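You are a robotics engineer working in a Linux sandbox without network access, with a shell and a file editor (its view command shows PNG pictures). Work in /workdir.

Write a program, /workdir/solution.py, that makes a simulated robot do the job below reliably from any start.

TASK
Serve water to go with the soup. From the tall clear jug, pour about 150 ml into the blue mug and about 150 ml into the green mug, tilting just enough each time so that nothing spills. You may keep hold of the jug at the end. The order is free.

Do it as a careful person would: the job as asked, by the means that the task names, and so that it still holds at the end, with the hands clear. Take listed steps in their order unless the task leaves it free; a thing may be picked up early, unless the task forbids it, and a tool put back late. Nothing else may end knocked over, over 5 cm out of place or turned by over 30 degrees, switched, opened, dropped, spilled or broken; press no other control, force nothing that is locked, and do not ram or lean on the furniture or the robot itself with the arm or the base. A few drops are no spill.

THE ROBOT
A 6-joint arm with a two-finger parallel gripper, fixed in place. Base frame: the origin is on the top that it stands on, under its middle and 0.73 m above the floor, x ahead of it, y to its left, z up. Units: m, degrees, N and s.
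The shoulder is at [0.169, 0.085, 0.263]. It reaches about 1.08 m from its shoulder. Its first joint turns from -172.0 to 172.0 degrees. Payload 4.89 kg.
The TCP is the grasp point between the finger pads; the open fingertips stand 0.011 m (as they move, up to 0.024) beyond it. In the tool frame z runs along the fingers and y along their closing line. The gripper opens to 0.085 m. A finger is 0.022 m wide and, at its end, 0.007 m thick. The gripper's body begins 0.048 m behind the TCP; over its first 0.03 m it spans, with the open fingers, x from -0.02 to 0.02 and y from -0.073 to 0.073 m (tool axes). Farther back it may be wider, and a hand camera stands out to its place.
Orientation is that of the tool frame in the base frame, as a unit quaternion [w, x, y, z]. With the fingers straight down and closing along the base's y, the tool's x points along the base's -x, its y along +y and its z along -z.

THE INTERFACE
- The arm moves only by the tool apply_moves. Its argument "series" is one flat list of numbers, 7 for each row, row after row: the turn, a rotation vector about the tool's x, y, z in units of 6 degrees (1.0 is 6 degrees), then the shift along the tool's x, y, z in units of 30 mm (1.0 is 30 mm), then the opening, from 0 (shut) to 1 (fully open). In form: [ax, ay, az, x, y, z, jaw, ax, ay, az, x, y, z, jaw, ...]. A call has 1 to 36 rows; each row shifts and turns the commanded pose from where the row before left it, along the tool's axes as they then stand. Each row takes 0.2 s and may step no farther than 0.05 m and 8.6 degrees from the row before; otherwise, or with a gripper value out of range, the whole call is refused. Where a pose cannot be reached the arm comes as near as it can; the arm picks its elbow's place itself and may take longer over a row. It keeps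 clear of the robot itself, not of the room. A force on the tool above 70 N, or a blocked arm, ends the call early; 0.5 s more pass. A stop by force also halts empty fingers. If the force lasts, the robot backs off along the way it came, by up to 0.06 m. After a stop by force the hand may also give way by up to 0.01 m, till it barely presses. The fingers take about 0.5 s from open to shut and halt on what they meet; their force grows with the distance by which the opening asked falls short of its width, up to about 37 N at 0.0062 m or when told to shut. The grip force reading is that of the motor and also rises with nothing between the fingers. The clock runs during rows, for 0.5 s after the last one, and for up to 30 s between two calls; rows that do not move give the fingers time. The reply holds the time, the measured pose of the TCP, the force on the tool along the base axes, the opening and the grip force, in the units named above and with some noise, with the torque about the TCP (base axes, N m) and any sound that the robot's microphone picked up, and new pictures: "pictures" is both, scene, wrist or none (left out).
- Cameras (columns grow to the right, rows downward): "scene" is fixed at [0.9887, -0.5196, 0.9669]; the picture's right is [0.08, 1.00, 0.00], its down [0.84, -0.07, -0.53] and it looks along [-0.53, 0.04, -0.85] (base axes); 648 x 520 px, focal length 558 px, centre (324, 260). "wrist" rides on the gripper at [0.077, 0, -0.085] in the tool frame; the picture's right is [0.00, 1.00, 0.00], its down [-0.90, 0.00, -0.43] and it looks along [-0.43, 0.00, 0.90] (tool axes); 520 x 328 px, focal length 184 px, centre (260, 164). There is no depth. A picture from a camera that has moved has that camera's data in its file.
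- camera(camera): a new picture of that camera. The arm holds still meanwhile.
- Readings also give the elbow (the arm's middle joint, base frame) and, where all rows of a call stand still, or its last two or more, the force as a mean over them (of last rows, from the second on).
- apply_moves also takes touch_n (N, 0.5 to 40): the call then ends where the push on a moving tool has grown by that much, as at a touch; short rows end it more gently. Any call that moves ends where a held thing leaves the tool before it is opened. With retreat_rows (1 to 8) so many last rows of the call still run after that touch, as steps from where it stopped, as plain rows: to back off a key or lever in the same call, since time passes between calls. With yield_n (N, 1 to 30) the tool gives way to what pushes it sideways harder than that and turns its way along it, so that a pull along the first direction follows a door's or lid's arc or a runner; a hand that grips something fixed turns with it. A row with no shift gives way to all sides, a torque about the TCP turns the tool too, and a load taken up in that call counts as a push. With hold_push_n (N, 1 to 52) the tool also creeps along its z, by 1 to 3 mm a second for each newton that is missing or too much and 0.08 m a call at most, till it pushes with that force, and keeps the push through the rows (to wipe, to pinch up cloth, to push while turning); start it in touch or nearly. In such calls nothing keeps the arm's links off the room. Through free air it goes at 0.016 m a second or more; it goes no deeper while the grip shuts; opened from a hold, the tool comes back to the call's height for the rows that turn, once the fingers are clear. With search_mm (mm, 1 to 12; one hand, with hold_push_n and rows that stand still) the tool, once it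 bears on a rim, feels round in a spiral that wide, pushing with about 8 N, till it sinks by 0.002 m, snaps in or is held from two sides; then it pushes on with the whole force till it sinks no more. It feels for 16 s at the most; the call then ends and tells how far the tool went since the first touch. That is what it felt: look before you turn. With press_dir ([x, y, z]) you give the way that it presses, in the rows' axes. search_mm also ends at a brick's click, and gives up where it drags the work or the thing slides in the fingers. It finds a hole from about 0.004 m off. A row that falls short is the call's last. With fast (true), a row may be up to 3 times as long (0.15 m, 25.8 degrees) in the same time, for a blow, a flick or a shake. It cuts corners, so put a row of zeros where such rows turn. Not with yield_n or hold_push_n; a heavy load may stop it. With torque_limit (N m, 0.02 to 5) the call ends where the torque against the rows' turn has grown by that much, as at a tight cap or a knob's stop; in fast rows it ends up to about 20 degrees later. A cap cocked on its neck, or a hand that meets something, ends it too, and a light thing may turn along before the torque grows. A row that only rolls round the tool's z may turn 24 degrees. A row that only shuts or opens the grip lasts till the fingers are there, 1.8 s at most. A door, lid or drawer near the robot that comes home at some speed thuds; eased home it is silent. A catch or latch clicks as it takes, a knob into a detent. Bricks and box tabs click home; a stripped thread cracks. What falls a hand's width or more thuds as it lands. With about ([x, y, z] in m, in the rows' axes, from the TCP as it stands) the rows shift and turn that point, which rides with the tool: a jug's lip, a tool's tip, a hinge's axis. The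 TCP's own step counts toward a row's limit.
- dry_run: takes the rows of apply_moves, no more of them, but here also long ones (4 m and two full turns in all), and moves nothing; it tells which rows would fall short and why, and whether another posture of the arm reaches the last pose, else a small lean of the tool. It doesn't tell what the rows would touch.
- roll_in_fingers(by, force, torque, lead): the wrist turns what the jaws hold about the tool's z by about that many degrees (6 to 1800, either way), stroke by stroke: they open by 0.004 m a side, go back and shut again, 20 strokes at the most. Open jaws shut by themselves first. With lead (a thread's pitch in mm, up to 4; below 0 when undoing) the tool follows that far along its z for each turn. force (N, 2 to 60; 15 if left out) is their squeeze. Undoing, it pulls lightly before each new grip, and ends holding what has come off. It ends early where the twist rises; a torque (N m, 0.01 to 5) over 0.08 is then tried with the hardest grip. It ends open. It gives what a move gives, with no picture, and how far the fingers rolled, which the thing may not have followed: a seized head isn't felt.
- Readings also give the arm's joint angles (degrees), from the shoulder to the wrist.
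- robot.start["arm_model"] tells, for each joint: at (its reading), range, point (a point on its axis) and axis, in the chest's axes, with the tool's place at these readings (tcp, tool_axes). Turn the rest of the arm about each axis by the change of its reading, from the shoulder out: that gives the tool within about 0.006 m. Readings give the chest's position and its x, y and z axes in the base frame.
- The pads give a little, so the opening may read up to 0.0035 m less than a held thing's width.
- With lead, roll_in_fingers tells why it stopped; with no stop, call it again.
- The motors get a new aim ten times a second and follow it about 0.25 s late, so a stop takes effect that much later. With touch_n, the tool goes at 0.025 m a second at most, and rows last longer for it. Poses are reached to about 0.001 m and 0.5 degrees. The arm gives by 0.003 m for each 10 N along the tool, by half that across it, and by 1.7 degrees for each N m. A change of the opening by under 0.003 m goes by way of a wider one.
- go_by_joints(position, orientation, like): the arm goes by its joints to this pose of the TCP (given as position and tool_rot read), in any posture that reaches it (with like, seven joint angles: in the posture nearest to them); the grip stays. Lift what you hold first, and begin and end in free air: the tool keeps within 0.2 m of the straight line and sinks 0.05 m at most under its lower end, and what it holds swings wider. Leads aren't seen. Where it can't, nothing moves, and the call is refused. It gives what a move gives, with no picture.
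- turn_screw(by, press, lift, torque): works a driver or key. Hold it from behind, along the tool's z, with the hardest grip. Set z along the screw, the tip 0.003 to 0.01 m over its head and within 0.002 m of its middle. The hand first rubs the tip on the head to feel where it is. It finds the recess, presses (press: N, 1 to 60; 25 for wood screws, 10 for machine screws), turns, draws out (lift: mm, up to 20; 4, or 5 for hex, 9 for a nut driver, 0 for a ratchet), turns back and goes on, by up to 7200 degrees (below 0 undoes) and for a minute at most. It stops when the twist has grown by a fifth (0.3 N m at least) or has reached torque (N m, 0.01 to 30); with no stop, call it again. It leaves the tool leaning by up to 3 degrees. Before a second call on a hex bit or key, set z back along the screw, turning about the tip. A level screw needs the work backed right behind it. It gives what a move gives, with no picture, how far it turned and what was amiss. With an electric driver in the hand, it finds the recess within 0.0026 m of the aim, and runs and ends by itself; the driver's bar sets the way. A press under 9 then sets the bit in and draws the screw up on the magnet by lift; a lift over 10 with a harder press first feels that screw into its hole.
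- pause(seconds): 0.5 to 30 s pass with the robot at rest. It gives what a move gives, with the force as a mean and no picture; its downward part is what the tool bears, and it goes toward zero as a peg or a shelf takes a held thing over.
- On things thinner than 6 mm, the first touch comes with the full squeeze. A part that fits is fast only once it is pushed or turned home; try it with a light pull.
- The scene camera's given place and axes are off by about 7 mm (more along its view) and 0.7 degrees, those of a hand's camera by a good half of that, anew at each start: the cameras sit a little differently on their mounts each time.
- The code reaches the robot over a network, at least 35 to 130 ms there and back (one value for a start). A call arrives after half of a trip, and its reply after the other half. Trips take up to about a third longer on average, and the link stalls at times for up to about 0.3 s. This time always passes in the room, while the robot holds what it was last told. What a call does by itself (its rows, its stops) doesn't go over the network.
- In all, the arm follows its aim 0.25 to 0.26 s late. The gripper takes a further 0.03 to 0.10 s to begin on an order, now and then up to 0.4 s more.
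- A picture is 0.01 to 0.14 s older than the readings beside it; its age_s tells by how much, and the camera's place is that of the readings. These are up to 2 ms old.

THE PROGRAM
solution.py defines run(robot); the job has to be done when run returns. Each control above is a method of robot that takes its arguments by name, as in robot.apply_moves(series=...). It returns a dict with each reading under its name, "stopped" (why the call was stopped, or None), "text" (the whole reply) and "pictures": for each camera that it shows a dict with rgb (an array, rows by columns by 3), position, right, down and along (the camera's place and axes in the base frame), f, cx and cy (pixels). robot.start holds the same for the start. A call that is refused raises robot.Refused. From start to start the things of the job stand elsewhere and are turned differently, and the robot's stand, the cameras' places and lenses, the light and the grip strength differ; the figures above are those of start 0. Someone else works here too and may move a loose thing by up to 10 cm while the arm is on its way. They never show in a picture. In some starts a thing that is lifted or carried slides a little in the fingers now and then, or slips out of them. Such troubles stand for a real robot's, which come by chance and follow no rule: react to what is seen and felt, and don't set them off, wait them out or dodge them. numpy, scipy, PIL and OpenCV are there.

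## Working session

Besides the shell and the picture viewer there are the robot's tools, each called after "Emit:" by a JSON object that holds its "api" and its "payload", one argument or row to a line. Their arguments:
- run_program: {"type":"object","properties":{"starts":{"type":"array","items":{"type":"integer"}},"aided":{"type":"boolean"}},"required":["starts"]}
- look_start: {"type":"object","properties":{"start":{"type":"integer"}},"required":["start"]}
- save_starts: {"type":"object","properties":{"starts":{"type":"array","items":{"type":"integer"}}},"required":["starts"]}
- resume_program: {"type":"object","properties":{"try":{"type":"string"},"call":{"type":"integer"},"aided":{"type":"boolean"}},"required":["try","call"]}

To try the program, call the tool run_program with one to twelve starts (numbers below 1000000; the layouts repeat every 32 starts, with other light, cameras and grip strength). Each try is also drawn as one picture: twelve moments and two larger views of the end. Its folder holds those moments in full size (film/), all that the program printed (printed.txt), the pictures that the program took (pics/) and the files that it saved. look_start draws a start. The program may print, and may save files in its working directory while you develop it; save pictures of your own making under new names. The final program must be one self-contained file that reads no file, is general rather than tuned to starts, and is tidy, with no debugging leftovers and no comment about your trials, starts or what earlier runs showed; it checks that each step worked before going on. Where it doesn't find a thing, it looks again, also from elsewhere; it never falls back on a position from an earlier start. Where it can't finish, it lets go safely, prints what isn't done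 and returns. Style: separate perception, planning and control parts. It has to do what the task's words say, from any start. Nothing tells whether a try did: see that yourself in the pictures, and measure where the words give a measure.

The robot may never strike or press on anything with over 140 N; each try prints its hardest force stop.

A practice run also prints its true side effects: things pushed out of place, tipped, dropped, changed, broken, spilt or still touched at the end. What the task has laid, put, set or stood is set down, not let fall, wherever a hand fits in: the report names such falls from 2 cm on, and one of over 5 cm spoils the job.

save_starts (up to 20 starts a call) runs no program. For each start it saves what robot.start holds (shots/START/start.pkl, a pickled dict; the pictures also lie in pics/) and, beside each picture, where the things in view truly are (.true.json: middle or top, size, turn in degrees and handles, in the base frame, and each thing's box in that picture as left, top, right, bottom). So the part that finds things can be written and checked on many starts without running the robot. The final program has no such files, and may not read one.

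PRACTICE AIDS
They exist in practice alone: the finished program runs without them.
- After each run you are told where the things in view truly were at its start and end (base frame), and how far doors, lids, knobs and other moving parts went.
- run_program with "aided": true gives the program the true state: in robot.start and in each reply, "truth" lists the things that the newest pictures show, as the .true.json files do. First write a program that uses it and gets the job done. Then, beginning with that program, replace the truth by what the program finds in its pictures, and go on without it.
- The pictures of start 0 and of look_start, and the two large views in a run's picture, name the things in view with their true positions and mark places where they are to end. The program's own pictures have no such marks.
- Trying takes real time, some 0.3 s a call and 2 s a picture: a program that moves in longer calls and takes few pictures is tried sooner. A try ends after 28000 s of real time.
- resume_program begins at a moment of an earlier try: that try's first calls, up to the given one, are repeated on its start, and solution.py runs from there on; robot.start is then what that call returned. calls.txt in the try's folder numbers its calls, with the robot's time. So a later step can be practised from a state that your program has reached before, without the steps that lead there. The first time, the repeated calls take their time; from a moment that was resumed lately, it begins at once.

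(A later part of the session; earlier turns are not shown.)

```bash
cd /workdir && cat src/30_planning.py
```

```text
# ======================================================================================================
# Planning
# ======================================================================================================

HOOK_POINT = np.array([0.105, 0.0, 0.140])      # where the strap is clamped, in the jug's frame
SHOVE_TILT = 8.0                                # the jug stands on the edge of its foot alone
LANDING_TILT = 34.0                             # it leaves and meets the table
CARRY_TILT = 44.0                               # it nearly balances in the hand
CARRY_HEIGHT = 0.125                            # of its lowest point
TRAVEL_Z = 0.38                                 # the empty hand is clear of everything


@dataclass(frozen=True, eq=False)
class Grip:
    """A way of holding the jug."""
    pose: np.ndarray        # the tool in the jug's frame
    branch: str
    opening: float          # of the fingers on their way in
    gap: float              # between the fingers once they are shut
    side: float = 0.0       # the direction from the jug's axis to the fingers, 0 at the handle


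def hook(side):
    """One finger through the loop from this side, the hand level and its camera up: firm enough to pour with."""
    return Grip(frame(HOOK_POINT, side * Y, Z) @ shift(-0.003 * Z), LEVEL, 0.45, 0.015)


def dipped_hook(side, dip, camera):
    """The same from above at a slant, with the camera up or down: it reaches far, and over other things."""
    pose = shift((0.1035, 0, 0.130)) @ turn(X, -side * dip) @ frame(0 * Z, side * Y, camera * Z)
    return Grip(pose @ shift(-0.003 * Z), HANGING, 0.42, 0.015)


def pinch(side, lean):
    """The top of the handle between the pads, with the camera to this side and the hand leaning over the jug."""
    pose = shift((0.072 + 0.0003 * max(lean, 0), 0, 0.183)) @ turn(Y, -lean) @ frame(0 * Z, -Z, side * X)
    return Grip(pose @ shift(0.006 * Z), HANGING, 0.6, 0.022)


def rim_pinch(side, lean):
    """The wall between the pads on this side of the rim, with the hand leaning along it and its camera up."""
    pose = turn(Z, side) @ shift((0.0465, 0, 0.199)) @ turn(X, lean) @ frame(0 * Z, -Z, np.sign(lean) * Y)
    return Grip(pose, HANGING, 0.42, 0.009, side)


POURING_GRIPS = [hook(side) for side in (-1, 1)]
TURNING_GRIPS = ([pinch(side, lean) for lean in (0, 12, -15, 22, -30, -45) for side in (-1, 1)]
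                 + [dipped_hook(side, dip, camera) for dip, camera in ((40, 1), (42, -1), (30, 1)) for side in (-1, 1)])
RIM_GRIPS = [rim_pinch(side, lean) for side in (-125, -90, -55, 55, 90, 125) for lean in (-30, 30, -45, 45)]


def tipped(stand, tilt, skid=0.0, side=0.0):
    """The jug that stood at this pose, tipped onto its front edge, or the edge across from this side of it.

    With skid 0 that edge stays where it is; with skid 1 it slides back so that the handle rises straight up.
    """
    tilt = np.asarray(tilt, float)
    rolled = shift(-Jug.FOOT * X) @ turn(Y, -tilt) @ shift(Jug.FOOT * X)
    back = skid * (HOOK_POINT[0] - place(rolled, HOOK_POINT[None])[..., 0, 0])
    return stand @ turn(Z, side) @ shift(back[..., None] * X) @ rolled @ turn(Z, -side)


def raised(stand, share, skid=0.0):
    """The jug on its way up from its front edge (share 0) to where it is carried (share 1)."""
    share = np.asarray(share, float)
    tilt = np.interp(share, (0, 0.6), (LANDING_TILT, CARRY_TILT))
    handle = place(tipped(np.eye(4), LANDING_TILT, skid), HOOK_POINT[None])[0]
    rise = place(tipped(np.eye(4), tilt), HOOK_POINT[None])[..., 0, 2] + share * CARRY_HEIGHT
    return stand @ shift(handle[0] * X + rise[..., None] * Z) @ turn(Y, -tilt) @ shift(-HOOK_POINT)


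def shoved(stand, swing, pull, side):
    """The jug, held on this side, after it has been swung round the edge across from there and drawn to the hand."""
    motion = shift(-Jug.FOOT * X) @ turn(Z, swing) @ shift((Jug.FOOT + np.asarray(pull))[..., None] * X)
    return stand @ turn(Z, side) @ motion @ turn(Z, -side)


def pouring(mug, yaw, tilt):
    """The jug with its lip over the mug; the lip comes down as the jug is tilted."""
    tilt = np.asarray(tilt, float)
    drop = Jug.depth(tilt) + place(turn(Y, -tilt), Jug.LIP[None])[..., 0, 2]
    height = np.maximum(drop + np.interp(tilt, (CARRY_TILT, 64), (CARRY_HEIGHT, 0.068)), Mug.HEIGHT + 0.03)
    return shift(mug) @ turn(Z, yaw) @ shift(0.008 * X + height[..., None] * Z) @ turn(Y, -tilt) @ shift(-Jug.LIP)


def swept(a, b, swing, pivot):
    """Poses from a to b that swing about the vertical while their point pivot goes straight."""
    start, end = place(a, pivot[None])[0], place(b, pivot[None])[0]
    rest = rotation_between(turn(Z, swing) @ a, b)
    t = np.linspace(0, 1, int(max(np.linalg.norm(end - start) / 0.03, abs(swing) / 6)) + 3)
    poses = shift(start + t[:, None] * (end - start))
    poses[:, :3, :3] = ((turn(Z, t * swing) @ a)[:, :3, :3]
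                        @ Rotation.from_rotvec(t[:, None] * rest, degrees=True).as_matrix())
    return poses @ shift(-pivot)


def levelled(jugs, hold, point):
    """The tool's poses for these poses of the jug, which is leaned about this point of it until the hand is level."""
    tools, pivots = jugs @ hold, place(jugs, point[None])[..., 0, :]
    fingers = tools[..., :3, 2]
    about = shift(pivots) @ turn(Z, bearing(fingers))
    return about @ turn(Y, np.degrees(np.arcsin(fingers[..., 2]))) @ np.linalg.inv(about) @ tools


def pouring_tools(mug, yaw, tilt, hold):
    """The level hand's poses that give the jug these tilts over the mug, however it leans in the fingers."""
    def tools(aimed):
        return levelled(pouring(mug, yaw, aimed), hold, Jug.LIP)

    return tools(2 * tilt - tilt_of(tools(tilt) @ np.linalg.inv(hold)))


def prying_torque(hold, volume):
    """The torque (N m) on the fingers when the jug has been poured down to this volume."""
    tilt, weight = Jug.spilling_tilt(volume), Jug.EMPTY_WEIGHT + volume * NEWTONS_PER_ML
    return weight * abs(turn(Y, -tilt)[0, :3] @ (Jug.centre_of_weight(tilt, weight) - hold[:3, 3]))


def survey_poses(arm, direction):
    """Poses from which the hand's camera looks down on a strip of the table that runs out from the robot."""
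    out, left = heading(direction), heading(direction + 90)
    stops = ((0.42, 0.10, 0), (0.62, 0.10, 0), (0.82, 0.08, 15), (0.82, -0.08, 15), (0.62, -0.10, 0), (0.42, -0.10, 0))
    poses = [frame(arm.shoulder * (X + Y) + far * out + aside * left + TRAVEL_Z * Z,
                   np.tan(np.radians(lean)) * out - Z, np.sign(aside) * left) for far, aside, lean in stops]
    return [pose for pose in poses if pose[0, 3] > arm.MAST[0] + 0.16]


def close_looks(arm, centre):
    """Two poses from which the hand's camera looks down at the rim of a jug that stands here."""
    direction = bearing(centre - arm.shoulder)
    poses = []
    for side in (-1, 1):
        leaning = [frame(centre + Jug.HEIGHT * Z, np.tan(np.radians(lean)) * heading(direction) - Z,
                         side * heading(direction + 90)) @ shift((-0.045, 0, -0.13)) for lean in range(0, 50, 5)]
        poses += [pose for pose in leaning if arm.joints(pose, HANGING)[2] > 25][:1]
    return poses


def cylinder_distance(points, x, y, radius, height):
    out, over = np.hypot(points[..., 0] - x, points[..., 1] - y) - radius, points[..., 2] - height
    return np.hypot(np.maximum(out, 0), np.maximum(over, 0)) + np.minimum(np.maximum(out, over), 0)


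def distance_between(a, b):
    """The least distance between two sets of spheres."""
    apart = np.linalg.norm(a[..., :, None, :3] - b[..., None, :, :3], axis=-1)
    return (apart - a[..., :, None, 3] - b[..., None, :, 3]).min(axis=(-1, -2))


def cheapest(costs, count=None):
    """The indices of the lowest finite costs, the lowest first."""
    costs = np.asarray(costs, float)
    order = np.argsort(costs)[:count]
    return order[costs[order] < np.inf]


class Room:
    """What stands where, as distances that spheres (x, y, z, radius) keep from it."""

    def __init__(self, world, arm):
        grid = self.grid = world.grid
        self.cylinders = [(*centre[:2], Tumbler.RADIUS + 0.003, Tumbler.HEIGHT) for centre in world.tumblers]
        for colour, centre in world.mugs.items():
            yaw = world.handles.get(colour)
            handle = (centre, Mug.REACH) if yaw is None else (centre + (Mug.REACH - 0.024) * heading(yaw), 0.026)
            self.cylinders += [(*centre[:2], Mug.RADIUS + 0.002, Mug.HEIGHT), (*handle[0][:2], handle[1], 0.087)]
        self.cylinders.append((*arm.MAST, 2.0))
        levels = np.arange(32) * grid.cell
        solid = ndimage.grey_dilation(world.clutter, size=3)[..., None] > levels + 0.005
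        self.field = ndimage.distance_transform_edt(~solid, sampling=grid.cell) if solid.any() else solid + 1.0
        self.plate = arm.PLATE
        self.inland = ndimage.distance_transform_edt(world.table, sampling=grid.cell)

    def distance(self, spheres):
        """The least distance from the things on the table and the robot's stand, for each set of spheres."""
        points, radii = spheres[..., :3], spheres[..., 3]
        cells = np.concatenate([self.grid.index(points), points[None, ..., 2] / self.grid.cell])
        least = ndimage.map_coordinates(self.field, cells, order=1, mode="nearest") - self.grid.cell / 2
        for cylinder in self.cylinders:
            least = np.minimum(least, cylinder_distance(points, *cylinder))
        outside = np.maximum(self.plate[0] - points, points - self.plate[1])
        least = np.minimum(least, np.linalg.norm(np.maximum(outside, 0), axis=-1))
        return (least - radii).min(axis=-1)

    def from_edge(self, poses):
        """How far the poses' origins lie inside the table's edge."""
        return ndimage.map_coordinates(self.inland, self.grid.index(poses[..., :3, 3]), order=1)


@dataclass(frozen=True, eq=False)
class Lift:
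    """The jug is taken up for pouring."""
    grip: Grip
    skid: float


@dataclass(frozen=True, eq=False)
class Shove:
    """The jug is tipped onto the edge of its foot, swung round that edge or drawn back on it, and left standing."""
    grip: Grip
    swing: float
    pull: float


class Planner:
    """Chooses grips, places and headings by a cost that is 0 with room to spare and infinite without room."""
    MARGIN = 0.008
    APPROACH = 0.05
    SKIDS = (0.5, 1.0, 0.0)
    HULL = Jug.hull()

    def __init__(self, arm, world):
        self.arm, self.world, self.room = arm, world, Room(world, arm)
        self.column = chain(arm.shoulder - 0.13 * Z, arm.shoulder, 0.075, 3)
        self._headings = {}

    # ---- costs of paths (..., poses, 4, 4) ----

    def joint_slack(self, q, branch):
        """Degrees that are left to the joints' limits and to the postures in which the arm loses a freedom."""
        to_limits = np.minimum(q - self.arm.limits[:, 0], self.arm.limits[:, 1] - q).min(axis=-1) - 3.0
        if branch == LEVEL:
            bent_wrist = np.minimum(160.0 - np.abs(q[..., 4]), 28.0 - np.abs(q[..., 1] + q[..., 2] - q[..., 3] - 90.0))
        else:
            bent_wrist = 72.0 - np.abs(q[..., 4] - 90.0)
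        return np.nan_to_num(np.min([to_limits, q[..., 2] - 12.0, bent_wrist], axis=0), nan=-1.0)

    def wrist_is_bent(self, tools):
        """Whether the level hand can lean a little here without the wrist's joints swinging far."""
        return np.abs(self.arm.joints(tools, LEVEL)[..., 4]) > 15

    def clearance(self, q, held=None, stand=None):
        """The room that is left round the arm and the held jug, or with the jug standing at stand."""
        upper, fore, wrist, hand = self.arm.spheres(q)
        limbs = np.concatenate([fore, wrist, hand], axis=-2)
        body = np.concatenate([upper, np.broadcast_to(self.column, upper.shape[:-2] + self.column.shape)], axis=-2)
        rooms = [self.room.distance(limbs), (limbs[..., 2] - limbs[..., 3]).min(axis=-1),
                 distance_between(hand, body), distance_between(wrist, self.column),
                 distance_between(hand[..., 3:, :], fore)]
        if held is not None:
            jug = carry_spheres(held, self.HULL)
            rooms += [self.room.distance(jug), distance_between(jug[..., ::3, :], np.concatenate([body, fore], -2))]
        if stand is not None:
            local = carry_spheres(np.linalg.inv(stand), limbs)
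            body = (cylinder_distance(local, 0, 0, 0.055, Jug.HEIGHT) - local[..., 3]).min(axis=-1)
            rooms.append(2.5 * np.minimum(body, distance_between(local, self.HULL[-5:])))  # its place is well known
        return np.min(rooms, axis=0)

    def cost(self, tools, branch, held=None, stand=None):
        q = self.arm.joints(tools, branch)
        slack = self.joint_slack(q, branch).min(axis=-1)
        usable = (slack > 0) & ~(np.abs(np.diff(q, axis=-2)) > 150).any(axis=(-1, -2))
        room = np.zeros(slack.shape)
        if usable.any():
            extras = [None if x is None else np.broadcast_to(x, tools.shape)[usable] for x in (held, stand)]
            room[usable] = self.clearance(q[usable], *extras).min(axis=-1) - self.MARGIN
        tight = np.maximum(1 - room / 0.025, 0) ** 2 + 0.6 * np.maximum(1 - slack / 18, 0) ** 2
        return np.where(room > 0, tight, np.inf)

    def carry_cost(self, jugs, grip):
        return self.cost(jugs @ grip.pose, grip.branch, held=jugs)

    # ---- reaching the jug, lifting it and setting it down ----

    def ready_pose(self, stand, grip):
        """Where the open hand waits before it goes in to grip."""
        return stand @ grip.pose @ shift(-self.APPROACH * Z)

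    def overhead_pose(self, ready, grip):
        """Where the hand is clear of everything, above the ready pose and well within reach."""
        inward = unit((self.arm.shoulder - ready[..., :3, 3]) * (X + Y))
        wrist = ready[..., :3, 3] - self.arm.hand * ready[..., :3, 2] - self.arm.shoulder
        rise = (TRAVEL_Z - ready[..., 2:3, 3]) * Z
        stretch = np.linalg.norm(wrist + rise, axis=-1, keepdims=True) - (0.77 if grip.branch == LEVEL else 0.87)
        return shift(rise + 1.2 * np.maximum(stretch, 0) * inward) @ ready

    def reach_cost(self, stands, grip):
        """For jugs standing at these poses: the cost of coming down to this grip, or of leaving it."""
        ready = self.ready_pose(stands, grip)
        overhead = self.overhead_pose(ready, grip)
        coming = np.stack([overhead + (ready - overhead) * t for t in (0, 0.5, 0.75)], axis=-3)
        entering = np.stack([overhead, ready, stands @ grip.pose], axis=-3)
        return np.maximum(self.cost(coming, grip.branch, stand=stands[..., None, :, :]),
                          self.cost(entering, grip.branch))

    def lift_cost(self, stands, grip, skid):
        stands = stands[..., None, :, :]
        jugs = np.concatenate([tipped(stands, np.array([0.25, 0.6]) * LANDING_TILT, skid),
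                               raised(stands, np.array([0, 0.25, 0.5, 1]), skid)], axis=-3)
        return self.carry_cost(jugs, grip)

    def transfers(self, a, b):
        """Ways of the level hand from pose a to pose b."""
        q = self.arm.joints(np.array([a, b]), LEVEL)
        swing = np.diff(q[:, 0] + q[:, 4])[0]
        return [] if np.isnan(swing) else [swept(a, b, swing, -back * Z) for back in (0.0, 0.12, self.arm.hand)]

    def transfer(self, a, b, hold):
        """The hand's best way from a to b with the jug held (hold: the tool in its frame), and that way's cost."""
        ways = self.transfers(a, b)
        costs = [0.05 * k + self.cost(way, LEVEL, held=way @ np.linalg.inv(hold)) for k, way in enumerate(ways)]
        for k in cheapest(costs, 1):
            crossing = np.abs(self.arm.joints(ways[k], LEVEL)[:, 4]).min() < 8
            return ways[k], costs[k] + 0.4 * crossing + len(ways[k]) / 60
        return None, np.inf

    def set_down(self, tool, grip, hold):
        """A place for the jug, which the hand at this pose carries, best one where it can be taken again; or None."""
        jug, slipped = tool @ np.linalg.inv(hold), replace(grip, pose=hold)
        leaving = replace(grip, pose=hold @ shift((grip.pose - hold)[:3, 3] @ hold[:3, 2] * Z))
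        spots = shift(self.world.grid.points[::3, ::3].reshape(-1, 3))
        spots = spots[self.room.from_edge(spots) > 0.11]
        spots = spots[self.room.distance(carry_spheres(spots, chain(0.01 * Z, 0.09 * Z, 0.06, 3))) > 0.03]
        stands = (spots[:, None] @ turn(Z, np.arange(0.0, 360.0, 15.0))).reshape(-1, 4, 4)
        effort = (np.linalg.norm((stands[:, :3, 3] - jug[:3, 3])[:, :2], axis=1) / 0.8
                  + np.abs(wrap(bearing(stands[:, :3, 1]) - bearing(jug[:3, 1]))) / 250)
        options = []
        for chunk in np.array_split(np.argsort(effort), len(effort) // 400 + 1):
            if options and effort[chunk[0]] > min(total for total, _ in options):
                break
            costs = 2 * self.lift_cost(stands[chunk], slipped, 0.0)
            for hand, most in ((leaving, np.inf), (grip, 4.0)):
                costs[costs < np.inf] += np.minimum(self.reach_cost(stands[chunk[costs < np.inf]], hand), most)
            costs += np.where(self.wrist_is_bent(stands[chunk] @ hold), 0, np.inf)
            for k in cheapest(costs + effort[chunk], 3):
                way_cost = self.transfer(tool, levelled(raised(stands[chunk[k]], 1.0), hold, HOOK_POINT), hold)[1]
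                options.append((costs[k] + effort[chunk[k]] + way_cost / 2, stands[chunk[k]]))
        return next((options[k][1] for k in cheapest([total for total, _ in options], 1)), None)

    # ---- pouring ----

    def level_arm(self, tools):
        return np.concatenate(self.arm.spheres(self.arm.joints(tools, LEVEL)), axis=-2)

    def off_sight_line(self, spheres, colour):
        """How far the spheres keep from the fixed camera's line of sight to this mug."""
        return distance_between(spheres, chain(self.world.mugs[colour] + 0.05 * Z, self.world.lookout, 0.03, 30))

    def headings(self, colour, hold):
        """The jug's headings from which this mug can be served, and their costs."""
        key = colour, hold.tobytes()
        if key not in self._headings:
            mug, yaws = self.world.mugs[colour], np.arange(0.0, 360.0, 10.0)
            tools = pouring_tools(mug, yaws[:, None], np.array([CARRY_TILT, 54, 64, 72, 82, 92]), hold)
            costs = self.cost(tools, LEVEL, held=tools @ np.linalg.inv(hold))
            usable = (costs < np.inf) & self.wrist_is_bent(tools[:, 2])
            hidden = self.off_sight_line(self.level_arm(tools[usable][:, (0, 3)]), colour) < 0
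            self._headings[key] = yaws[usable], 2 * costs[usable] + hidden @ (0.6, 0.3)
        return self._headings[key]

    def heading_for(self, colour, tool, hold):
        """The heading for pouring into this mug, with the hand now at this pose, and its cost."""
        yaws, costs = self.headings(colour, hold)
        now = bearing((tool @ np.linalg.inv(hold))[:3, 1]) - 90
        best = None, np.inf
        for k in cheapest(costs + np.abs(wrap(yaws - now)) / 200, 10):
            if costs[k] < best[1]:
                over = pouring_tools(self.world.mugs[colour], yaws[k], CARRY_TILT, hold)
                best = min(best, (yaws[k], costs[k] + self.transfer(tool, over, hold)[1]), key=lambda rated: rated[1])
        return best

    def first_mug(self, colours, tool, hold):
        return min(colours, key=lambda colour: self.heading_for(colour, tool, hold)[1])

    def serving_cost(self, grip, colours):
        """What the harder of these mugs costs with this grip."""
        return max(self.headings(colour, grip.pose)[1].min(initial=np.inf) for colour in colours)

    def stand_offs(self, colour, tool, hold):
        """The poses nearest to this one at which the fixed camera gets an ever wider view past the arm at the mug."""
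        far, way, swing = np.mgrid[0.06:0.5:0.06, 0:360:30, -90:91:30].reshape(3, -1)
        poses = shift(tool[:3, 3] + far[:, None] * heading(way)) @ turn(Z, swing) @ shift(-tool[:3, 3]) @ tool
        jugs = poses @ np.linalg.inv(hold)
        costs = far + np.abs(swing) / 400 + 0.1 * self.cost(poses[:, None], LEVEL, held=jugs[:, None])
        free = self.off_sight_line(np.concatenate([self.level_arm(poses), carry_spheres(jugs, self.HULL)], -2), colour)
        for width in (0.02, 0.06, 0.11):
            for k in cheapest(np.where(free > width, costs, np.inf), 40):
                costs[k] = np.inf
                if self.transfer(tool, poses[k], hold)[0] is not None:
                    yield poses[k]
                    break

    # ---- what to do with the standing jug ----

    def lifts(self, stands, colours):
        """For each standing pose: the cost of the best lift, and that lift."""
        lifts = [Lift(grip, skid) for grip in POURING_GRIPS for skid in self.SKIDS]
        reach = {grip: self.reach_cost(stands, grip) for grip in POURING_GRIPS}
        costs = np.full((len(lifts), len(stands)), np.inf)
        for k, lift in enumerate(lifts):
            ok = reach[lift.grip] < np.inf
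            worst = np.maximum(reach[lift.grip][ok], self.lift_cost(stands[ok], lift.grip, lift.skid))
            costs[k, ok] = 2 * worst + 0.1 * self.SKIDS.index(lift.skid) + 0.6 * self.serving_cost(lift.grip, colours)
        return costs.min(axis=0), [lifts[k] for k in costs.argmin(axis=0)]

    def shoves(self, stand, grips):
        """The shoves that the jug at this pose can be given, each with the best of these grips: (cost, shove)."""
        legs = [np.linspace((0, 0), end, n) for end, n in (((200, 0), 21), ((-200, 0), 21), ((0, 0.16), 9))]
        safe_from_edge = min(0.085, self.room.from_edge(stand[None])[0] - 0.003)
        found = []
        for rank, grip in enumerate(grips):
            first = self.reach_cost(stand, grip)
            for leg in legs if first < np.inf else []:
                goals = shoved(stand, *leg.T, grip.side)
                jugs = tipped(goals[:, None], np.array([0, SHOVE_TILT]), side=grip.side)
                roll = self.arm.joints(jugs[:, 1] @ grip.pose, grip.branch)[:, 5]
                barred = (np.abs(np.diff(roll, prepend=roll[0])) > 150) | (self.room.from_edge(goals) < safe_from_edge)
                costs = np.maximum.accumulate(np.where(barred, np.inf, np.maximum(first, self.carry_cost(jugs, grip))))
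                ok = costs < np.inf
                costs[ok] = np.maximum(costs[ok], self.reach_cost(goals[ok], grip))
                costs += 0.6 + 0.015 * rank + np.abs(leg) @ (1 / 400, 3.0)
                found += [(costs[k], Shove(grip, *leg[k])) for k in cheapest(costs) if k]
        dearest_first = sorted(found, key=lambda rated: -rated[0])
        return list({(shove.grip.side, shove.swing, shove.pull): (cost, shove)
                     for cost, shove in dearest_first}.values())

    def search(self, colours, grips):
        """A Lift, or the first of the Shoves with these grips that lead to one, or None."""
        (least,), (step,) = self.lifts(self.world.jug[None], colours)
        fringe, tried = [(0.0, self.world.jug, None)], []
        while fringe and len(tried) < (6 if least < np.inf else 60):
            spent, stand, first = fringe.pop(int(np.argmin([node[0] for node in fringe])))
            outline = place(stand, np.array([-Jug.FOOT * X, 0.03 * X]))
            if spent + 0.6 >= least or any(np.abs(outline - other).max() < 0.03 for other in tried):
                continue
            tried.append(outline)
            nodes = [(spent + cost, shoved(stand, shove.swing, shove.pull, shove.grip.side), first or shove)
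                     for cost, shove in self.shoves(stand, grips)]
            rests = self.lifts(np.reshape([node[1] for node in nodes], (-1, 4, 4)), colours)[0]
            for (cost, _, shove), rest in zip(nodes, rests):
                if cost + rest < least:
                    least, step = cost + rest, shove
            fringe += nodes
        return step if least < np.inf else None

    def next_step(self, colours):
        """What to do next with the standing jug, or None.

        Its rim is touched only where the handle won't do, and it is taken for one mug only where no grip serves both.
        """
        for mugs in itertools.chain(*(itertools.combinations(colours, n) for n in range(len(colours), 0, -1))):
            if any(self.serving_cost(grip, mugs) < np.inf for grip in POURING_GRIPS):
                step = self.search(mugs, TURNING_GRIPS) or self.search(mugs, TURNING_GRIPS + RIM_GRIPS)
                if step:
                    return step
        return None
```

```bash
cd /workdir && cat src/40_control.py; cat dev/make.sh; cat dev/tail.py; cat dev/rl.py
```

```text
# ======================================================================================================
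# Control
# ======================================================================================================

class Trouble(Exception):
    """A step has not worked; the job can go on from a safe state."""


class Arm:
    """The robot's controls, in poses of the tool."""
    ROWS = 36

    def __init__(self, robot):
        self.robot, self.reply = robot, robot.start
        self.model = ArmModel(robot.start)
        self.aim, self.jaw = self.pose, 1.0

    @property
    def pose(self):
        return tool_pose(self.reply)

    @property
    def gap(self):
        return self.reply["finger_gap"]

    @property
    def force(self):
        return np.array(self.reply.get("mean force", self.reply["contact_force"]))

    @property
    def squeeze(self):
        return self.reply["finger_force"]

    def send(self, poses, **options):
        """One call with a row for each pose; False if it was stopped or fell short."""
        series = []
        for pose in poses:
            step = self.aim[:3, :3].T @ (pose[:3, 3] - self.aim[:3, 3])
            series += [*rotation_between(self.aim, pose) / 6.0, *step / 0.03, self.jaw]
            self.aim = pose
        self.reply = self.robot.apply_moves(series=[float(x) for x in series], **options)
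        arrived = (not self.reply["stopped"] and np.linalg.norm(self.pose[:3, 3] - self.aim[:3, 3]) < 0.012
                   and np.linalg.norm(rotation_between(self.pose, self.aim)) < 4.0)
        if not arrived:
            self.aim = self.pose
        return arrived

    def glide(self, poses, speed=0.09, spin=20.0, check=None, **options):
        """Goes through the poses in stretches that start and end slowly, at these speeds (a second) at most."""
        poses = np.concatenate([[self.aim], np.reshape(poses, (-1, 4, 4))])
        rows = [max(np.linalg.norm(b[:3, 3] - a[:3, 3]) / speed, np.linalg.norm(rotation_between(a, b)) / spin, 1e-4)
                / 0.2 * np.pi / 2 for a, b in zip(poses, poses[1:])]
        marks = np.r_[0, np.cumsum(rows)]
        ends = np.linspace(0, marks[-1], int(marks[-1] / (self.ROWS - 2)) + 2)
        for start, end in zip(ends, ends[1:]):
            arrived = self.send(along(poses, marks, start + (end - start) * ease(int(end - start) + 2)), **options)
            if check:
                check()
            if not arrived:
                raise Trouble(f"the hand was held up ({self.reply['stopped'] or 'it fell short'})")

    def feel(self, goal, push, step=0.005):
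        """Goes straight to the goal, slowly; False if it touched something on the way."""
        start = self.aim
        count = int(max(np.linalg.norm(goal[:3, 3] - start[:3, 3]) / step,
                        np.linalg.norm(rotation_between(start, goal)) / 3.0)) + 1
        poses = along([start, goal], (0, count), np.arange(1, count + 1))
        return all(self.send(poses[k:k + self.ROWS], touch_n=push) for k in range(0, count, self.ROWS))

    def jump(self, goal, branch):
        """Goes by the joints from one high pose to another."""
        like = self.model.joints(goal, branch)
        try:
            self.reply = self.robot.go_by_joints(
                position=goal[:3, 3].tolist(), like=np.insert(like, 2, 0.0).tolist(),
                orientation=np.roll(Rotation.from_matrix(goal[:3, :3]).as_quat(), 1).tolist())
        except self.robot.Refused as refusal:
            raise Trouble(f"the arm can't go there ({refusal})") from None
        self.aim = self.pose
        if self.reply["stopped"] or np.abs(joint_readings(self.reply) - like).max() > 12:
            raise Trouble("the arm has not reached the posture")

    def set_jaw(self, opening, rows=2):
        self.jaw = opening
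        self.send([self.aim] * rows)

    def look(self, pictures="both", seconds=0.4):
        self.send([self.aim] * round(seconds / 0.2), pictures=pictures)
        return self.reply

    def load(self, seconds):
        """The mean weight (N) on the hand over this time."""
        self.reply = self.robot.pause(seconds=seconds)
        return -self.force[2]
cd /workdir; cat src/*.py > solution.py
if [ "$1" != final ]; then echo "TRUE_HOLD=${1:-False}" >> solution.py; cat dev/tail.py >> solution.py; fi
python -c "import ast;ast.parse(open('solution.py').read())"


# ---- development harness ----
import pickle,time,builtins,traceback,functools
_LOG=open('out.txt','w'); _L=[]; _EV=[]; _T0=time.monotonic()
def print(*a,**k): builtins.print(*a,file=_LOG,flush=True)
def _truth_jug(r):
    j=[t for t in r.get('truth',[]) if t['name']=='water jug']
    if not j: return None
    j=j[0]; c,h=np.array(j['centre']),np.array(j['handles'][0]); C,H=np.array([0.0238,0,0.105]),np.array([0.1048,0,0.134])
    def pose(v): return shift(v[:3])@turn(Z,v[3])@turn(Y,-v[4])@turn(X,v[5])
    def res(v):
        T=pose(v); p=place(T,np.array([C,H]))
        return np.r_[(p[0]-c)/0.0004,(p[1]-h)/0.0004,(tilt_of(T)-j['tilt'])/0.4,wrap(bearing(T[:3,0])-j['yaw'])/0.4,v[5]/5.0]
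    return pose(least_squares(res,np.r_[c-[0,0,0.08],j['yaw'],j['tilt'],0.]).x)
class _R:
    def __init__(s,r): s.r=r; s.start=r.start; s.Refused=r.Refused; _L.append(r.start); s.job=None
    def __getattr__(s,n):
        def f(**k):
            r=getattr(s.r,n)(**k); j=s.job
            _L.append(dict(r,call=n,args=k,hold=j.hold,aloft=j.aloft,aim=j.arm.aim,mounts=j.eyes.mounts,grip=None if j.grip is None else j.grip.pose))
            if r.get('stopped'): print('   stopped:',r['stopped'][:120])
            return r
        return f
def _trace(cls,name):
    f=getattr(cls,name)
    @functools.wraps(f)
    def g(self,*a,**k):
        show=lambda x: ('%s(%s)'%(type(x).__name__,','.join(show(v) for v in vars(x).values())) if isinstance(x,(Lift,Shove)) else 'G%d'%(POURING_GRIPS+TURNING_GRIPS+RIM_GRIPS).index(x) if isinstance(x,Grip) else '%.2f'%x if isinstance(x,float) else x if isinstance(x,str) else '.')
        print('#%d t=%.0f real=%d %s'%(len(_L)-1,_L[-1]['time'],time.monotonic()-_T0,name),*map(show,a))
        return f(self,*a,**k)
    setattr(cls,name,g)
for _n in ('survey','look_closely','take','shove','lift','fill','come_over','trickle','set_down','stand_up','let_go'): _trace(Job,_n)
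if TRUE_HOLD:
    def _hold(self,reply,grip,last,weight):
        J=_truth_jug(reply); return last if J is None else np.linalg.inv(J)@tool_pose(reply)
    Eyes.hold=_hold
_run=run; _init=Job.__init__
def _jinit(self,robot): _init(self,robot); robot.job=self
Job.__init__=_jinit
def run(robot):
    R=_R(robot)
    try: _run(R)
    except Exception: print(traceback.format_exc()); builtins.print('CRASH')
    finally:
        pickle.dump(_L,open('log.pkl','wb')); w=R.job.world
        if w is not None: pickle.dump({**vars(w),'grid':vars(w.grid)},open('world.pkl','wb'))
        builtins.print(' '.join('%.0f'%v for v in R.job.served.values()))
import q3
from q3 import *
WN=pickle.load(open('/tmp/wnew.pkl','rb')); runs=list(WN)
def world_of(run):
    w=dict(WN[run]); g=Grid.__new__(Grid); vars(g).update(w['grid']); w['grid']=g; return World(**w)
T=[shot(s)[1] for s in range(32)]
def sample(seed):
    R=np.random.default_rng(seed); run=runs[R.integers(len(runs))]; w=world_of(run); room=Room(replace(w,mugs={}),arm)
    def pick(get,others,apart,r):
        for _ in range(500):
            t=T[R.integers(32)]
            try: p=get(t)+np.r_[R.normal(0,0.02,2),0]
            except IndexError: continue
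            if all(np.linalg.norm(p-o)>apart for o in others) and room.from_edge(shift(p)[None])[0]>0.07 and room.distance(np.r_[p+0.03*Z,r][None])>0.0: return p
    j=pick(lambda t:t['jug'][0],[],0,0.07); b=pick(lambda t:t['mugs'][0][0],[j],0.18,0.06); g=pick(lambda t:t['mugs'][1][0],[j,b],0.17,0.06)
    w=replace(w,mugs=dict(blue=b,green=g),handles=dict(blue=R.uniform(0,360),green=R.uniform(0,360)))
    for _ in range(50):
        w=replace(w,jug=standing(*j[:2],R.uniform(0,360)))
        if Room(w,arm).distance(carry_spheres(w.jug,Jug.hull()))>0.01: break
    return w
if __name__=='__main__':
    for s in map(int,sys.argv[1:]):
        t=time.time(); print('%3d'%s,solve(sample(s) if s>=0 else world_of(runs[s]))+(' '+runs[s] if s<0 else ''),'%.0fs'%(time.time()-t),flush=True)
```

```bash
cd /workdir && cat src/10_geometry.py; cat dev/q3.py; cat dev/lib.py; cat dev/ed.py; ls /tmp/*.pkl /tmp/*.py; ls runs/027_start1346 runs/026_start1346; cat runs/027_start1346/out.txt; cat runs/026_start1346/out.txt
```

```text
"""Pour about 150 ml of water from the jug into the blue mug and into the green mug.

The filled jug is too heavy to be pinched across its handle: it would swing round between the pads.
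So the hand comes from the side and clamps the handle with one finger through its loop, and the jug
is carried tilted, where it nearly balances in that grip.  A jug whose handle can't be reached that
way is first turned on the table.  The amount poured is weighed at the wrist.

Parts: geometry and models, perception, planning, control, and the job itself.
Lengths are in metres, angles in degrees and volumes in millilitres unless a name says otherwise.
"""
import itertools
from dataclasses import dataclass, replace
from functools import cached_property

import cv2
import numpy as np
from scipy import ndimage
from scipy.interpolate import CubicSpline
from scipy.optimize import least_squares, minimize
from scipy.spatial.transform import Rotation, Slerp

# ======================================================================================================
# Geometry and models
# ======================================================================================================

X, Y, Z = np.eye(3)
COLOURS = ("blue", "green")
PORTION = 150.0
NEWTONS_PER_ML = 0.00981


def unit(v):
    return v / np.linalg.norm(v, axis=-1, keepdims=True)


def wrap(degrees):
    return (degrees + 180.0) % 360.0 - 180.0


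def heading(degrees):
    """Level unit vectors that point in these directions."""
    a = np.radians(degrees)
    return np.stack([np.cos(a), np.sin(a), np.zeros_like(a)], axis=-1)


def bearing(v):
    return np.degrees(np.arctan2(v[..., 1], v[..., 0]))


def turn(axis, degrees):
    """4x4 rotations about an axis through the origin, one for each angle."""
    a = np.radians(np.asarray(degrees, float))[..., None, None]
    k = np.zeros((4, 4))
    k[:3, :3] = np.cross(np.eye(3), axis)
    return np.eye(4) + np.sin(a) * k + (1 - np.cos(a)) * (k @ k)


def shift(v):
    """4x4 translations, one for each vector."""
    v = np.asarray(v, float)
    pose = np.broadcast_to(np.eye(4), v.shape[:-1] + (4, 4)).copy()
    pose[..., :3, 3] = v
    return pose


def frame(origin, z, x):
    """The pose with this z axis whose x axis is as near to x as can be."""
    z = unit(z)
    x = unit(x - z * (x @ z))
    pose = shift(origin)
    pose[:3, :3] = np.column_stack([x, np.cross(z, x), z])
    return pose


def place(pose, points):
    """Points (n, 3) given in the poses' own axes, in the outer frame."""
    return points @ np.swapaxes(pose[..., :3, :3], -1, -2) + pose[..., None, :3, 3]


def rotation_between(a, b):
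    """The rotation vector (degrees, in the axes of a) that takes pose a to pose b."""
    return Rotation.from_matrix(a[:3, :3].T @ b[:3, :3]).as_rotvec(degrees=True)


def ease(n):
    """n fractions from just over 0 to 1 that start and end slowly."""
    return (1 - np.cos(np.pi * np.arange(1, n + 1) / n)) / 2


def along(poses, marks, wanted):
    """Poses between the given ones, which stand at rising marks, at the wanted marks."""
    poses, wanted = np.asarray(poses), np.clip(wanted, marks[0], marks[-1])
    between = shift(np.stack([np.interp(wanted, marks, x) for x in poses[:, :3, 3].T], axis=-1))
    between[..., :3, :3] = Slerp(marks, Rotation.from_matrix(poses[:, :3, :3]))(wanted).as_matrix()
    return between


def tilt_of(pose):
    return np.degrees(np.arccos(np.clip(pose[..., 2, 2], -1, 1)))


def ring(radius, z, n):
    return heading(np.arange(n) * 360.0 / n) * radius + z * Z


class Jug:
    """The jug's shape.  Its frame: origin under the body's axis, x toward the handle, z up."""
    HEIGHT = 0.21
    FOOT = 0.0505           # radius of the edge that it stands on
    WALL = np.array([(0.000, FOOT), (0.006, 0.055), (0.020, 0.058), (0.050, 0.0595), (0.090, 0.0575),
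                     (0.130, 0.053), (0.170, 0.049), (0.210, 0.050)])            # height, radius
    STRAP = np.array([(0.064, 0.1847), (0.081, 0.1808), (0.095, 0.169), (0.1035, 0.155), (0.105, 0.140),
                      (0.1005, 0.118), (0.092, 0.098), (0.082, 0.078), (0.068, 0.064)])  # x, z of its middle
    STRAP_SECTION = (0.0075, 0.011)     # half its thickness and half its width
    LIP = np.array([-0.0635, 0.0, HEIGHT])
    RIM_RADIUS = 0.0486
    RIM_Z = 0.2095
    EMPTY_WEIGHT = 8.35     # N
    EMPTY_CENTRE = np.array([0.0126, 0.0, 0.0887])
    ML_PER_DEGREE = 34.0    # what runs out for each degree of further tilt

    @staticmethod
    def spilling_tilt(volume):
        """The tilt at which this much water reaches the lip."""
        return 86.7 - volume / Jug.ML_PER_DEGREE

    @staticmethod
    def volume(weight):
        return (weight - Jug.EMPTY_WEIGHT) / NEWTONS_PER_ML

    @staticmethod
    def centre_of_weight(tilt, weight):
        """Where the weight of the tilted jug and its water acts."""
        cells = np.mgrid[-0.06:0.061:0.004, -0.06:0.061:0.004, 0.01:Jug.HEIGHT:0.004].reshape(3, -1).T   # 0.064 ml
        cells = cells[np.hypot(cells[:, 0], cells[:, 1]) < np.interp(cells[:, 2], *Jug.WALL.T) - 0.003]
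        water = max(weight - Jug.EMPTY_WEIGHT, 0.1)
        wet = cells[np.argsort(cells @ turn(Y, -tilt)[2, :3])[:int(water / NEWTONS_PER_ML / 0.064)]]
        return np.average([Jug.EMPTY_CENTRE, wet.mean(axis=0)], axis=0, weights=[Jug.EMPTY_WEIGHT, water])

    @staticmethod
    def rim(n, grown=0.0):
        """Points round the rim: a circle that is drawn out to the spout."""
        angle = np.arange(n) * 360.0 / n
        radius = Jug.RIM_RADIUS + grown + 0.013 * np.exp(-((angle - 180.0) / 20.7) ** 2)
        return heading(angle) * radius[:, None] + Jug.RIM_Z * Z

    @staticmethod
    def outlines(eye):
        """Curves that are seen as edges from this point beside the handle: the strap's two sides and the wall."""
        strap, marks = CubicSpline(range(len(Jug.STRAP)), np.insert(Jug.STRAP, 1, 0.0, axis=1)), np.linspace(0, 4, 25)
        middle, outward = strap(marks), unit(np.cross(strap(marks, 1), Y))
        axes = np.stack([Jug.STRAP_SECTION[0] * outward, Jug.STRAP_SECTION[1] * Y + 0 * outward], axis=1)
        across = np.cross(strap(marks, 1), middle - eye) * -np.sign(eye[1])
        bulge = np.einsum("nk,nki->ni", unit(np.einsum("nki,ni->nk", axes, across)), axes)
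        curves = [middle + bulge, (middle - bulge)[:16]]
        for heights in (np.linspace(0.105, 0.155, 14), np.linspace(0.190, 0.206, 8)):
            radii = np.interp(heights, *Jug.WALL.T)
            side = bearing(eye) - np.sign(eye[1]) * np.degrees(np.arccos(radii / np.hypot(*eye[:2])))
            curves.append(heading(side) * radii[:, None] + heights[:, None] * Z)
        return curves

    @staticmethod
    def hull():
        """Points on the outside, as spheres (x, y, z, radius)."""
        heights = np.linspace(0, Jug.HEIGHT, 8)
        rings = [ring(np.interp(z, *Jug.WALL.T), z, 12) for z in heights]
        points = np.vstack(rings + [Jug.LIP])
        strap = np.insert(Jug.STRAP[::2], 1, 0.0, axis=1)
        return np.vstack([np.c_[points, np.zeros(len(points))], np.c_[strap, np.full(len(strap), 0.012)]])

    @staticmethod
    def depth(tilt):
        """How far the jug's lowest point lies under its origin when it is tilted toward the spout."""
        a = np.radians(np.asarray(tilt, float))[..., None]
        return np.max(Jug.WALL[:, 1] * np.sin(a) - Jug.WALL[:, 0] * np.cos(a), axis=-1)


class Mug:
    RADIUS = 0.039
    HEIGHT = 0.095
    REACH = 0.078           # from its axis to the end of its handle
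    RIM = ring(RADIUS - 0.0015, HEIGHT, 60)
    LOOP = np.array([(0.052, 0, 0.085), (0.060, 0, 0.080), (0.068, 0, 0.071), (0.072, 0, 0.060),
                     (0.068, 0, 0.046), (0.060, 0, 0.034)])     # points on its handle


class Tumbler:
    RADIUS = 0.039
    HEIGHT = 0.092


def chain(start, end, radius, n):
    """n spheres in a row."""
    return np.c_[np.linspace(start, end, n), np.full(n, radius)]


HANGING, LEVEL = "hanging", "level"


class ArmModel:
    """Kinematics and outline of the six-joint arm, with the link lengths that the robot reports."""
    HAND = np.vstack([
        chain((0, 0, -0.26), (0, 0, -0.10), 0.043, 7),             # last link and the gripper's base
        chain((0, -0.052, -0.062), (0, 0.052, -0.062), 0.024, 5),  # knuckles
        [(0.080, 0, -0.097, 0.026), (0.050, 0, -0.110, 0.016),     # camera and its bracket
         (-0.050, 0, -0.098, 0.026)]])                             # box on the other side
    FINGERS = np.vstack([chain((0, s * 0.038, -0.035), (0, s * 0.026, 0.012), 0.014, 3) for s in (-1, 1)])
    PLATE = np.array([(-0.115, -0.240, 0.0), (0.160, 0.115, 0.112)])      # corners of the stand
    MAST = (-0.080, -0.185, 0.035)                                        # x, y, radius

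    def __init__(self, start):
        model = start["arm_model"]
        points, axes = np.array(model["point"]), np.array(model["axis"])

        def across(v, axis):
            return np.linalg.norm(np.cross(v, axis))

        self.shoulder = np.array(start["chest position"]) + points[0]
        self.upper = across(points[3] - points[1], axes[1])
        self.fore = across(points[4] - points[3], axes[1])
        self.side = (points[5] - points[0]) @ axes[1]
        self.link = across(points[6] - points[5], axes[6])
        self.hand = (np.array(model["tcp"]) - points[5]) @ axes[6]
        self.limits = np.delete(np.array(model["range"]), 2, axis=0)

    def joints(self, poses, branch):
        """Joint angles for tool poses, NaN out of reach.

        The branch is HANGING for a hand that points down, or LEVEL for a near-level one under the wrist's link.
        """
        wrist = poses[..., :3, 3] - self.hand * poses[..., :3, 2] - self.shoulder
        with np.errstate(invalid="ignore"):
            out = np.sqrt(wrist[..., 0] ** 2 + wrist[..., 1] ** 2 - self.side ** 2)
            q1 = bearing(wrist) - np.degrees(np.arctan2(self.side, out))
            m = turn(Z, -q1) @ poses @ turn(Y, 180.0)
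            q5, pitch = np.degrees(np.arccos(np.clip(-m[..., 1, 2], -1, 1))), np.arctan2(m[..., 0, 2], m[..., 2, 2])
            if branch == LEVEL:
                side = np.sign(m[..., 0, 2])
                q5, pitch = side * q5, np.arctan2(np.abs(m[..., 0, 2]) + 0.03, side * m[..., 2, 2])
            q6 = -bearing((turn(X, q5 - 90.0) @ turn(Y, -np.degrees(pitch)) @ m)[..., 0])
            a, b = out - self.link * np.cos(pitch), wrist[..., 2] + self.link * np.sin(pitch)
            q3 = np.arccos((a * a + b * b - self.upper ** 2 - self.fore ** 2) / (2 * self.upper * self.fore))
            q2 = np.arctan2(a, b) - np.arctan2(self.fore * np.sin(q3), self.upper + self.fore * np.cos(q3))
            q4 = (np.degrees(q2 + q3 - pitch) - self.limits[3, 0]) % 360.0 + self.limits[3, 0]
        return np.stack([q1, np.degrees(q2), np.degrees(q3), q4, q5, q6], axis=-1)

    def _links(self, q):
        """The frames of the upper arm, forearm, wrist and tool."""
        upper = shift(self.shoulder) @ turn(Z, q[..., 0]) @ turn(Y, q[..., 1])
        fore = upper @ shift(self.upper * Z) @ turn(Y, q[..., 2])
        wrist = fore @ shift(self.fore * Z + self.side * Y) @ turn(Y, -q[..., 3])
        tool = (wrist @ shift(self.link * X) @ turn(X, 90.0 - q[..., 4]) @ turn(Z, -q[..., 5])
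                @ turn(Y, 180.0) @ shift(self.hand * Z))
        return upper, fore, wrist, tool

    def tool(self, q):
        return self._links(q)[-1]

    def spheres(self, q):
        """Spheres (..., n, 4) that cover the upper arm, the forearm, the wrist and the hand."""
        shapes = (chain((0, 0.135, 0), (0, 0.135, self.upper), 0.062, 8),
                  np.vstack([[(0, 0.01, 0, 0.066)], chain((0, 0.007, 0.06), (0, 0.007, self.fore), 0.043, 9)]),
                  np.vstack([chain((0, -0.155, 0), (0, -0.04, 0), 0.045, 4),
                             chain((-0.02, 0, 0), (0.06, 0, 0), 0.044, 3)]),
                  np.vstack([self.HAND, self.FINGERS]))
        return [carry_spheres(link, shape) for link, shape in zip(self._links(q), shapes)]


def carry_spheres(poses, spheres):
    centres = place(poses, spheres[..., :3])
    return np.concatenate([centres, np.broadcast_to(spheres[..., 3:], centres.shape[:-1] + (1,))], axis=-1)


def joint_readings(reply):
    return np.delete(np.array(reply["joint angles"], float), 2)


def tool_pose(reply):
    pose = shift(reply["position"])
    pose[:3, :3] = Rotation.from_quat(np.roll(reply["tool_rot"], -1)).as_matrix()
    return pose


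from lib import *
import __main__; __main__.World=World; __main__.Grid=Grid
W=pickle.load(open('/tmp/w32.pkl','rb')); arm=ArmModel(shot(0)[0])
def name(g):
    if g.side: return 'rim%+d/%.0f'%(g.side,np.degrees(np.arccos(-g.pose[2,2])))
    if g.gap<0.02: return 'hook%s%.0f'%('R' if g.pose[1,2]<0 else 'L',np.degrees(np.arcsin(-g.pose[2,2])))+('' if g.pose[2,0]>0 else 'f')
    return 'pinch%+.0f/%+d'%(np.degrees(np.arcsin(g.pose[0,2])),np.sign(g.pose[0,0]))
def desc(J):
    d=J[:3,3]-arm.shoulder*[1,1,0]; return 'D%.2f rel%4.0f'%(np.linalg.norm(d),wrap(bearing(J[:3,0])-bearing(d)))
def solve(w,full=True):
    o=desc(w.jug); cols=['blue','green']
    for it in range(5):
        P=Planner(arm,w)
        if it==0: o+=' edge %.2f'%P.room.from_edge(w.jug[None])[0]+' serve '+','.join('%.1f'%P.serving_cost(g,cols) for g in POURING_GRIPS)
        s=P.next_step(cols)
        if s is None: return o+' FAIL'
        if isinstance(s,Lift):
            g=s.grip; o+=' => %s skid%.1f %.2f/%.2f'%(name(g),s.skid,P.reach_cost(w.jug,g),P.lift_cost(w.jug,g,s.skid))
            if not full: return o
            jug=raised(w.jug,1.,s.skid)
            for c in cols:
                y,cost=P.heading_for(c,jug@g.pose,g.pose)
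                if y is None: return o+' NOWAY'
                jug=pouring(w.mugs[c],y,CARRY_TILT); o+=' q5=%d(%.1f)'%(arm.joints(jug@g.pose,LEVEL)[4],cost)
            sd=P.set_down(jug@g.pose,g,g.pose); return o+' down '+(desc(sd)+' q5=%d'%arm.joints(sd@g.pose,LEVEL)[4] if sd is not None else 'NONE')
        w=replace(w,jug=shoved(w.jug,s.swing,s.pull,s.grip.side)); o+=' -> %s %+.0f/%.2f %s'%(name(s.grip),s.swing,s.pull,desc(w.jug))
    return o+' LOOP'
if __name__=='__main__':
    for s in map(int,sys.argv[1:]):
        t=time.time(); print('%2d'%s,solve(W[s]),'%.0fs'%(time.time()-t),flush=True)
import sys,pickle,json,glob,time
sys.path.insert(0,'/workdir/dev')
for _f in sorted(glob.glob('/workdir/src/*.py')): exec(compile(open(_f).read(),_f,'exec'))
from vis import hcat,save
def truth_of(things):
    out={}; mugs=[]
    for t in things:
        if t['name']=='mug': mugs.append((np.array(t['centre'])*[1,1,0]-0.019*heading(t['yaw']),t['yaw']))
        if t['name']=='water jug': out['jug']=(np.array(t['centre'])*[1,1,0]-0.0238*heading(t['yaw']),t['yaw'])
    out['mugs']=mugs
    return out
def shot(s):
    st=pickle.load(open(f'/workdir/shots/{s}/start.pkl','rb'))
    return st,truth_of(json.load(open(glob.glob(f'/workdir/shots/{s}/pics/*scene.true.json')[0]))['things'])
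def load(run): return pickle.load(open(f'/workdir/runs/{run}/log.pkl','rb'))
def survey_of(L,n=8):
    V=[]
    for r in L[1:]:
        for k,p in r.get('pictures',{}).items():
            V.append(View(k,p))
        if sum(v.name=='wrist' for v in V)>=n and any(v.name=='scene' for v in V): break
    return V
RUNS10=[f'010_start{s}' for s in (8,61,35,4,13,45,0,9,12,14,18,21)]
RUNS9=[f'009_start{s}' for s in (3,4,7,8,13,26,29,34,35,36,45,61)]
def dots(im,px,col=(0,255,0),r=0,scale=1):
    for p in px:
        cv2.circle(im,(int(round((p[0]+0.5)*scale-0.5)),int(round((p[1]+0.5)*scale-0.5))),r,col,-1)
import os
def calibrated(run):
    L=load(run); V=survey_of(L,8 if run[:3]=='010' else 6); f=f'/tmp/cal_{run}.pkl'
    if not os.path.exists(f): pickle.dump(calibrate(V,Grid((-0.1,-1.2),(1.1,0.1),0.002)),open(f,'wb'))
    m=pickle.load(open(f,'rb'))
    for v in V: v.pose=v.stated@m[v.name]
    return L,V,m
def true_jug(r,guess=None):
    """jug pose from the truth; roll about its x axis from the bounding data"""
    j=[t for t in r['truth'] if t['name']=='water jug'][0]
    c,h=np.array(j['centre']),np.array(j['handles'][0]); C,H=np.array([0.0238,0,0.105]),np.array([0.1048,0,0.134])
    def pose(v): return shift(v[:3])@turn(Z,v[3])@turn(Y,-v[4])@turn(X,v[5])
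    def res(v):
        T=pose(v); p=place(T,np.array([C,H]))
        return np.r_[(p[0]-c)/0.0004,(p[1]-h)/0.0004,(np.degrees(np.arccos(np.clip(T[2,2],-1,1)))-j['tilt'])/0.4,wrap(bearing(T[:3,0])-j['yaw'])/0.4,v[5]/5.0]
    return pose(least_squares(res,np.r_[c-[0,0,0.08],j['yaw'],j['tilt'],0.]).x)
def inhand(run):
    L,V,m=calibrated(run)
    return [(r,View('wrist',r['pictures']['wrist'],m['wrist']),true_jug(r)) for r in L if 'wrist' in r.get('pictures',{}) and 0.005<r['finger_gap']<0.019]
def world_of(run):
    w=pickle.load(open(f'/workdir/runs/{run}/world.pkl','rb')); g=Grid.__new__(Grid); vars(g).update(w['grid']); w['grid']=g
    return World(**w)
def sub(p,*pairs):
    p='/workdir/'+p; s=open(p).read()
    for a,b in pairs:
        assert s.count(a)==1,(p,a,s.count(a)); s=s.replace(a,b)
    open(p,'w').write(s)
def between(p,a,b,new):
    p='/workdir/'+p; s=open(p).read(); i=s.index(a); j=s.index(b,i) if b else len(s); open(p,'w').write(s[:i]+new+s[j:])
/tmp/bare.pkl
/tmp/cal_009_start13.pkl
/tmp/cal_009_start26.pkl
/tmp/cal_009_start29.pkl
/tmp/cal_009_start3.pkl
/tmp/cal_009_start34.pkl
/tmp/cal_009_start35.pkl
/tmp/cal_009_start36.pkl
/tmp/cal_009_start4.pkl
/tmp/cal_009_start45.pkl
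/tmp/cal_009_start61.pkl
/tmp/cal_009_start7.pkl
/tmp/cal_009_start8.pkl
/tmp/cal_010_start0.pkl
/tmp/cal_010_start12.pkl
/tmp/cal_010_start13.pkl
/tmp/cal_010_start14.pkl
/tmp/cal_010_start18.pkl
/tmp/cal_010_start21.pkl
/tmp/cal_010_start35.pkl
/tmp/cal_010_start4.pkl
/tmp/cal_010_start45.pkl
/tmp/cal_010_start61.pkl
/tmp/cal_010_start8.pkl
/tmp/cal_010_start9.pkl
/tmp/e1.py
/tmp/e2.py
/tmp/e3.py
/tmp/e4.py
/tmp/e5.py
/tmp/e6.py
/tmp/final_v1.py
/tmp/final_v2.py
/tmp/final_v3.py
/tmp/final_v4.py
/tmp/hest.pkl
/tmp/mugviews0.pkl
/tmp/mugviews1.pkl
/tmp/mv.py
/tmp/mv3.py
/tmp/mv3_0.pkl
/tmp/mv3_1.pkl
/tmp/r1346.py
/tmp/r2.py
/tmp/r3.py
/tmp/r4.py
/tmp/r5.py
/tmp/s1.py
/tmp/w1.py
/tmp/w32.pkl
/tmp/wnew.pkl
/tmp/worlds.pkl
runs/026_start1346:
calls.txt
film.png
out.txt
printed.txt
solution.py
world.pkl

runs/027_start1346:
at.pkl
calls.txt
film
film.png
printed.txt
solution.py
#0 t=0 real=0 survey
#26 t=42 real=55 look_closely
#31 t=60 real=72 take G0
#39 t=82 real=90 lift Lift(G0,0.50)
#44 t=97 real=108 fill blue
#44 t=97 real=108 come_over blue
#47 t=127 real=135 trickle blue 20.00
#70 t=233 real=571 fill green
#70 t=233 real=571 come_over green
Starting again, as the handle has slid too far in the fingers.
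#75 t=274 real=624 let_go
#75 t=274 real=624 set_down
   stopped: stopped in row 15: the force on the tool changed by as much as was asked; the commanded pose now lies on the row's line,
#83 t=304 real=678 stand_up
#111 t=346 real=747 look_closely
#116 t=356 real=764 take G1
#124 t=380 real=795 lift Lift(G1,0.00)
#129 t=394 real=820 fill green
#129 t=394 real=820 come_over green
#134 t=437 real=896 trickle green 40.00
#163 t=570 real=1554 let_go
#163 t=570 real=1554 set_down
   stopped: stopped in row 16: the force on the tool changed by as much as was asked; the commanded pose now lies on the row's line,
#171 t=601 real=1612 stand_up
Stopping, as the hand was held up (it fell short).
#198 t=636 real=1675 let_go
The blue mug has had 152 ml.
The green mug has had 152 ml.cat: runs/027_start1346/out.txt: No such file or directory
```

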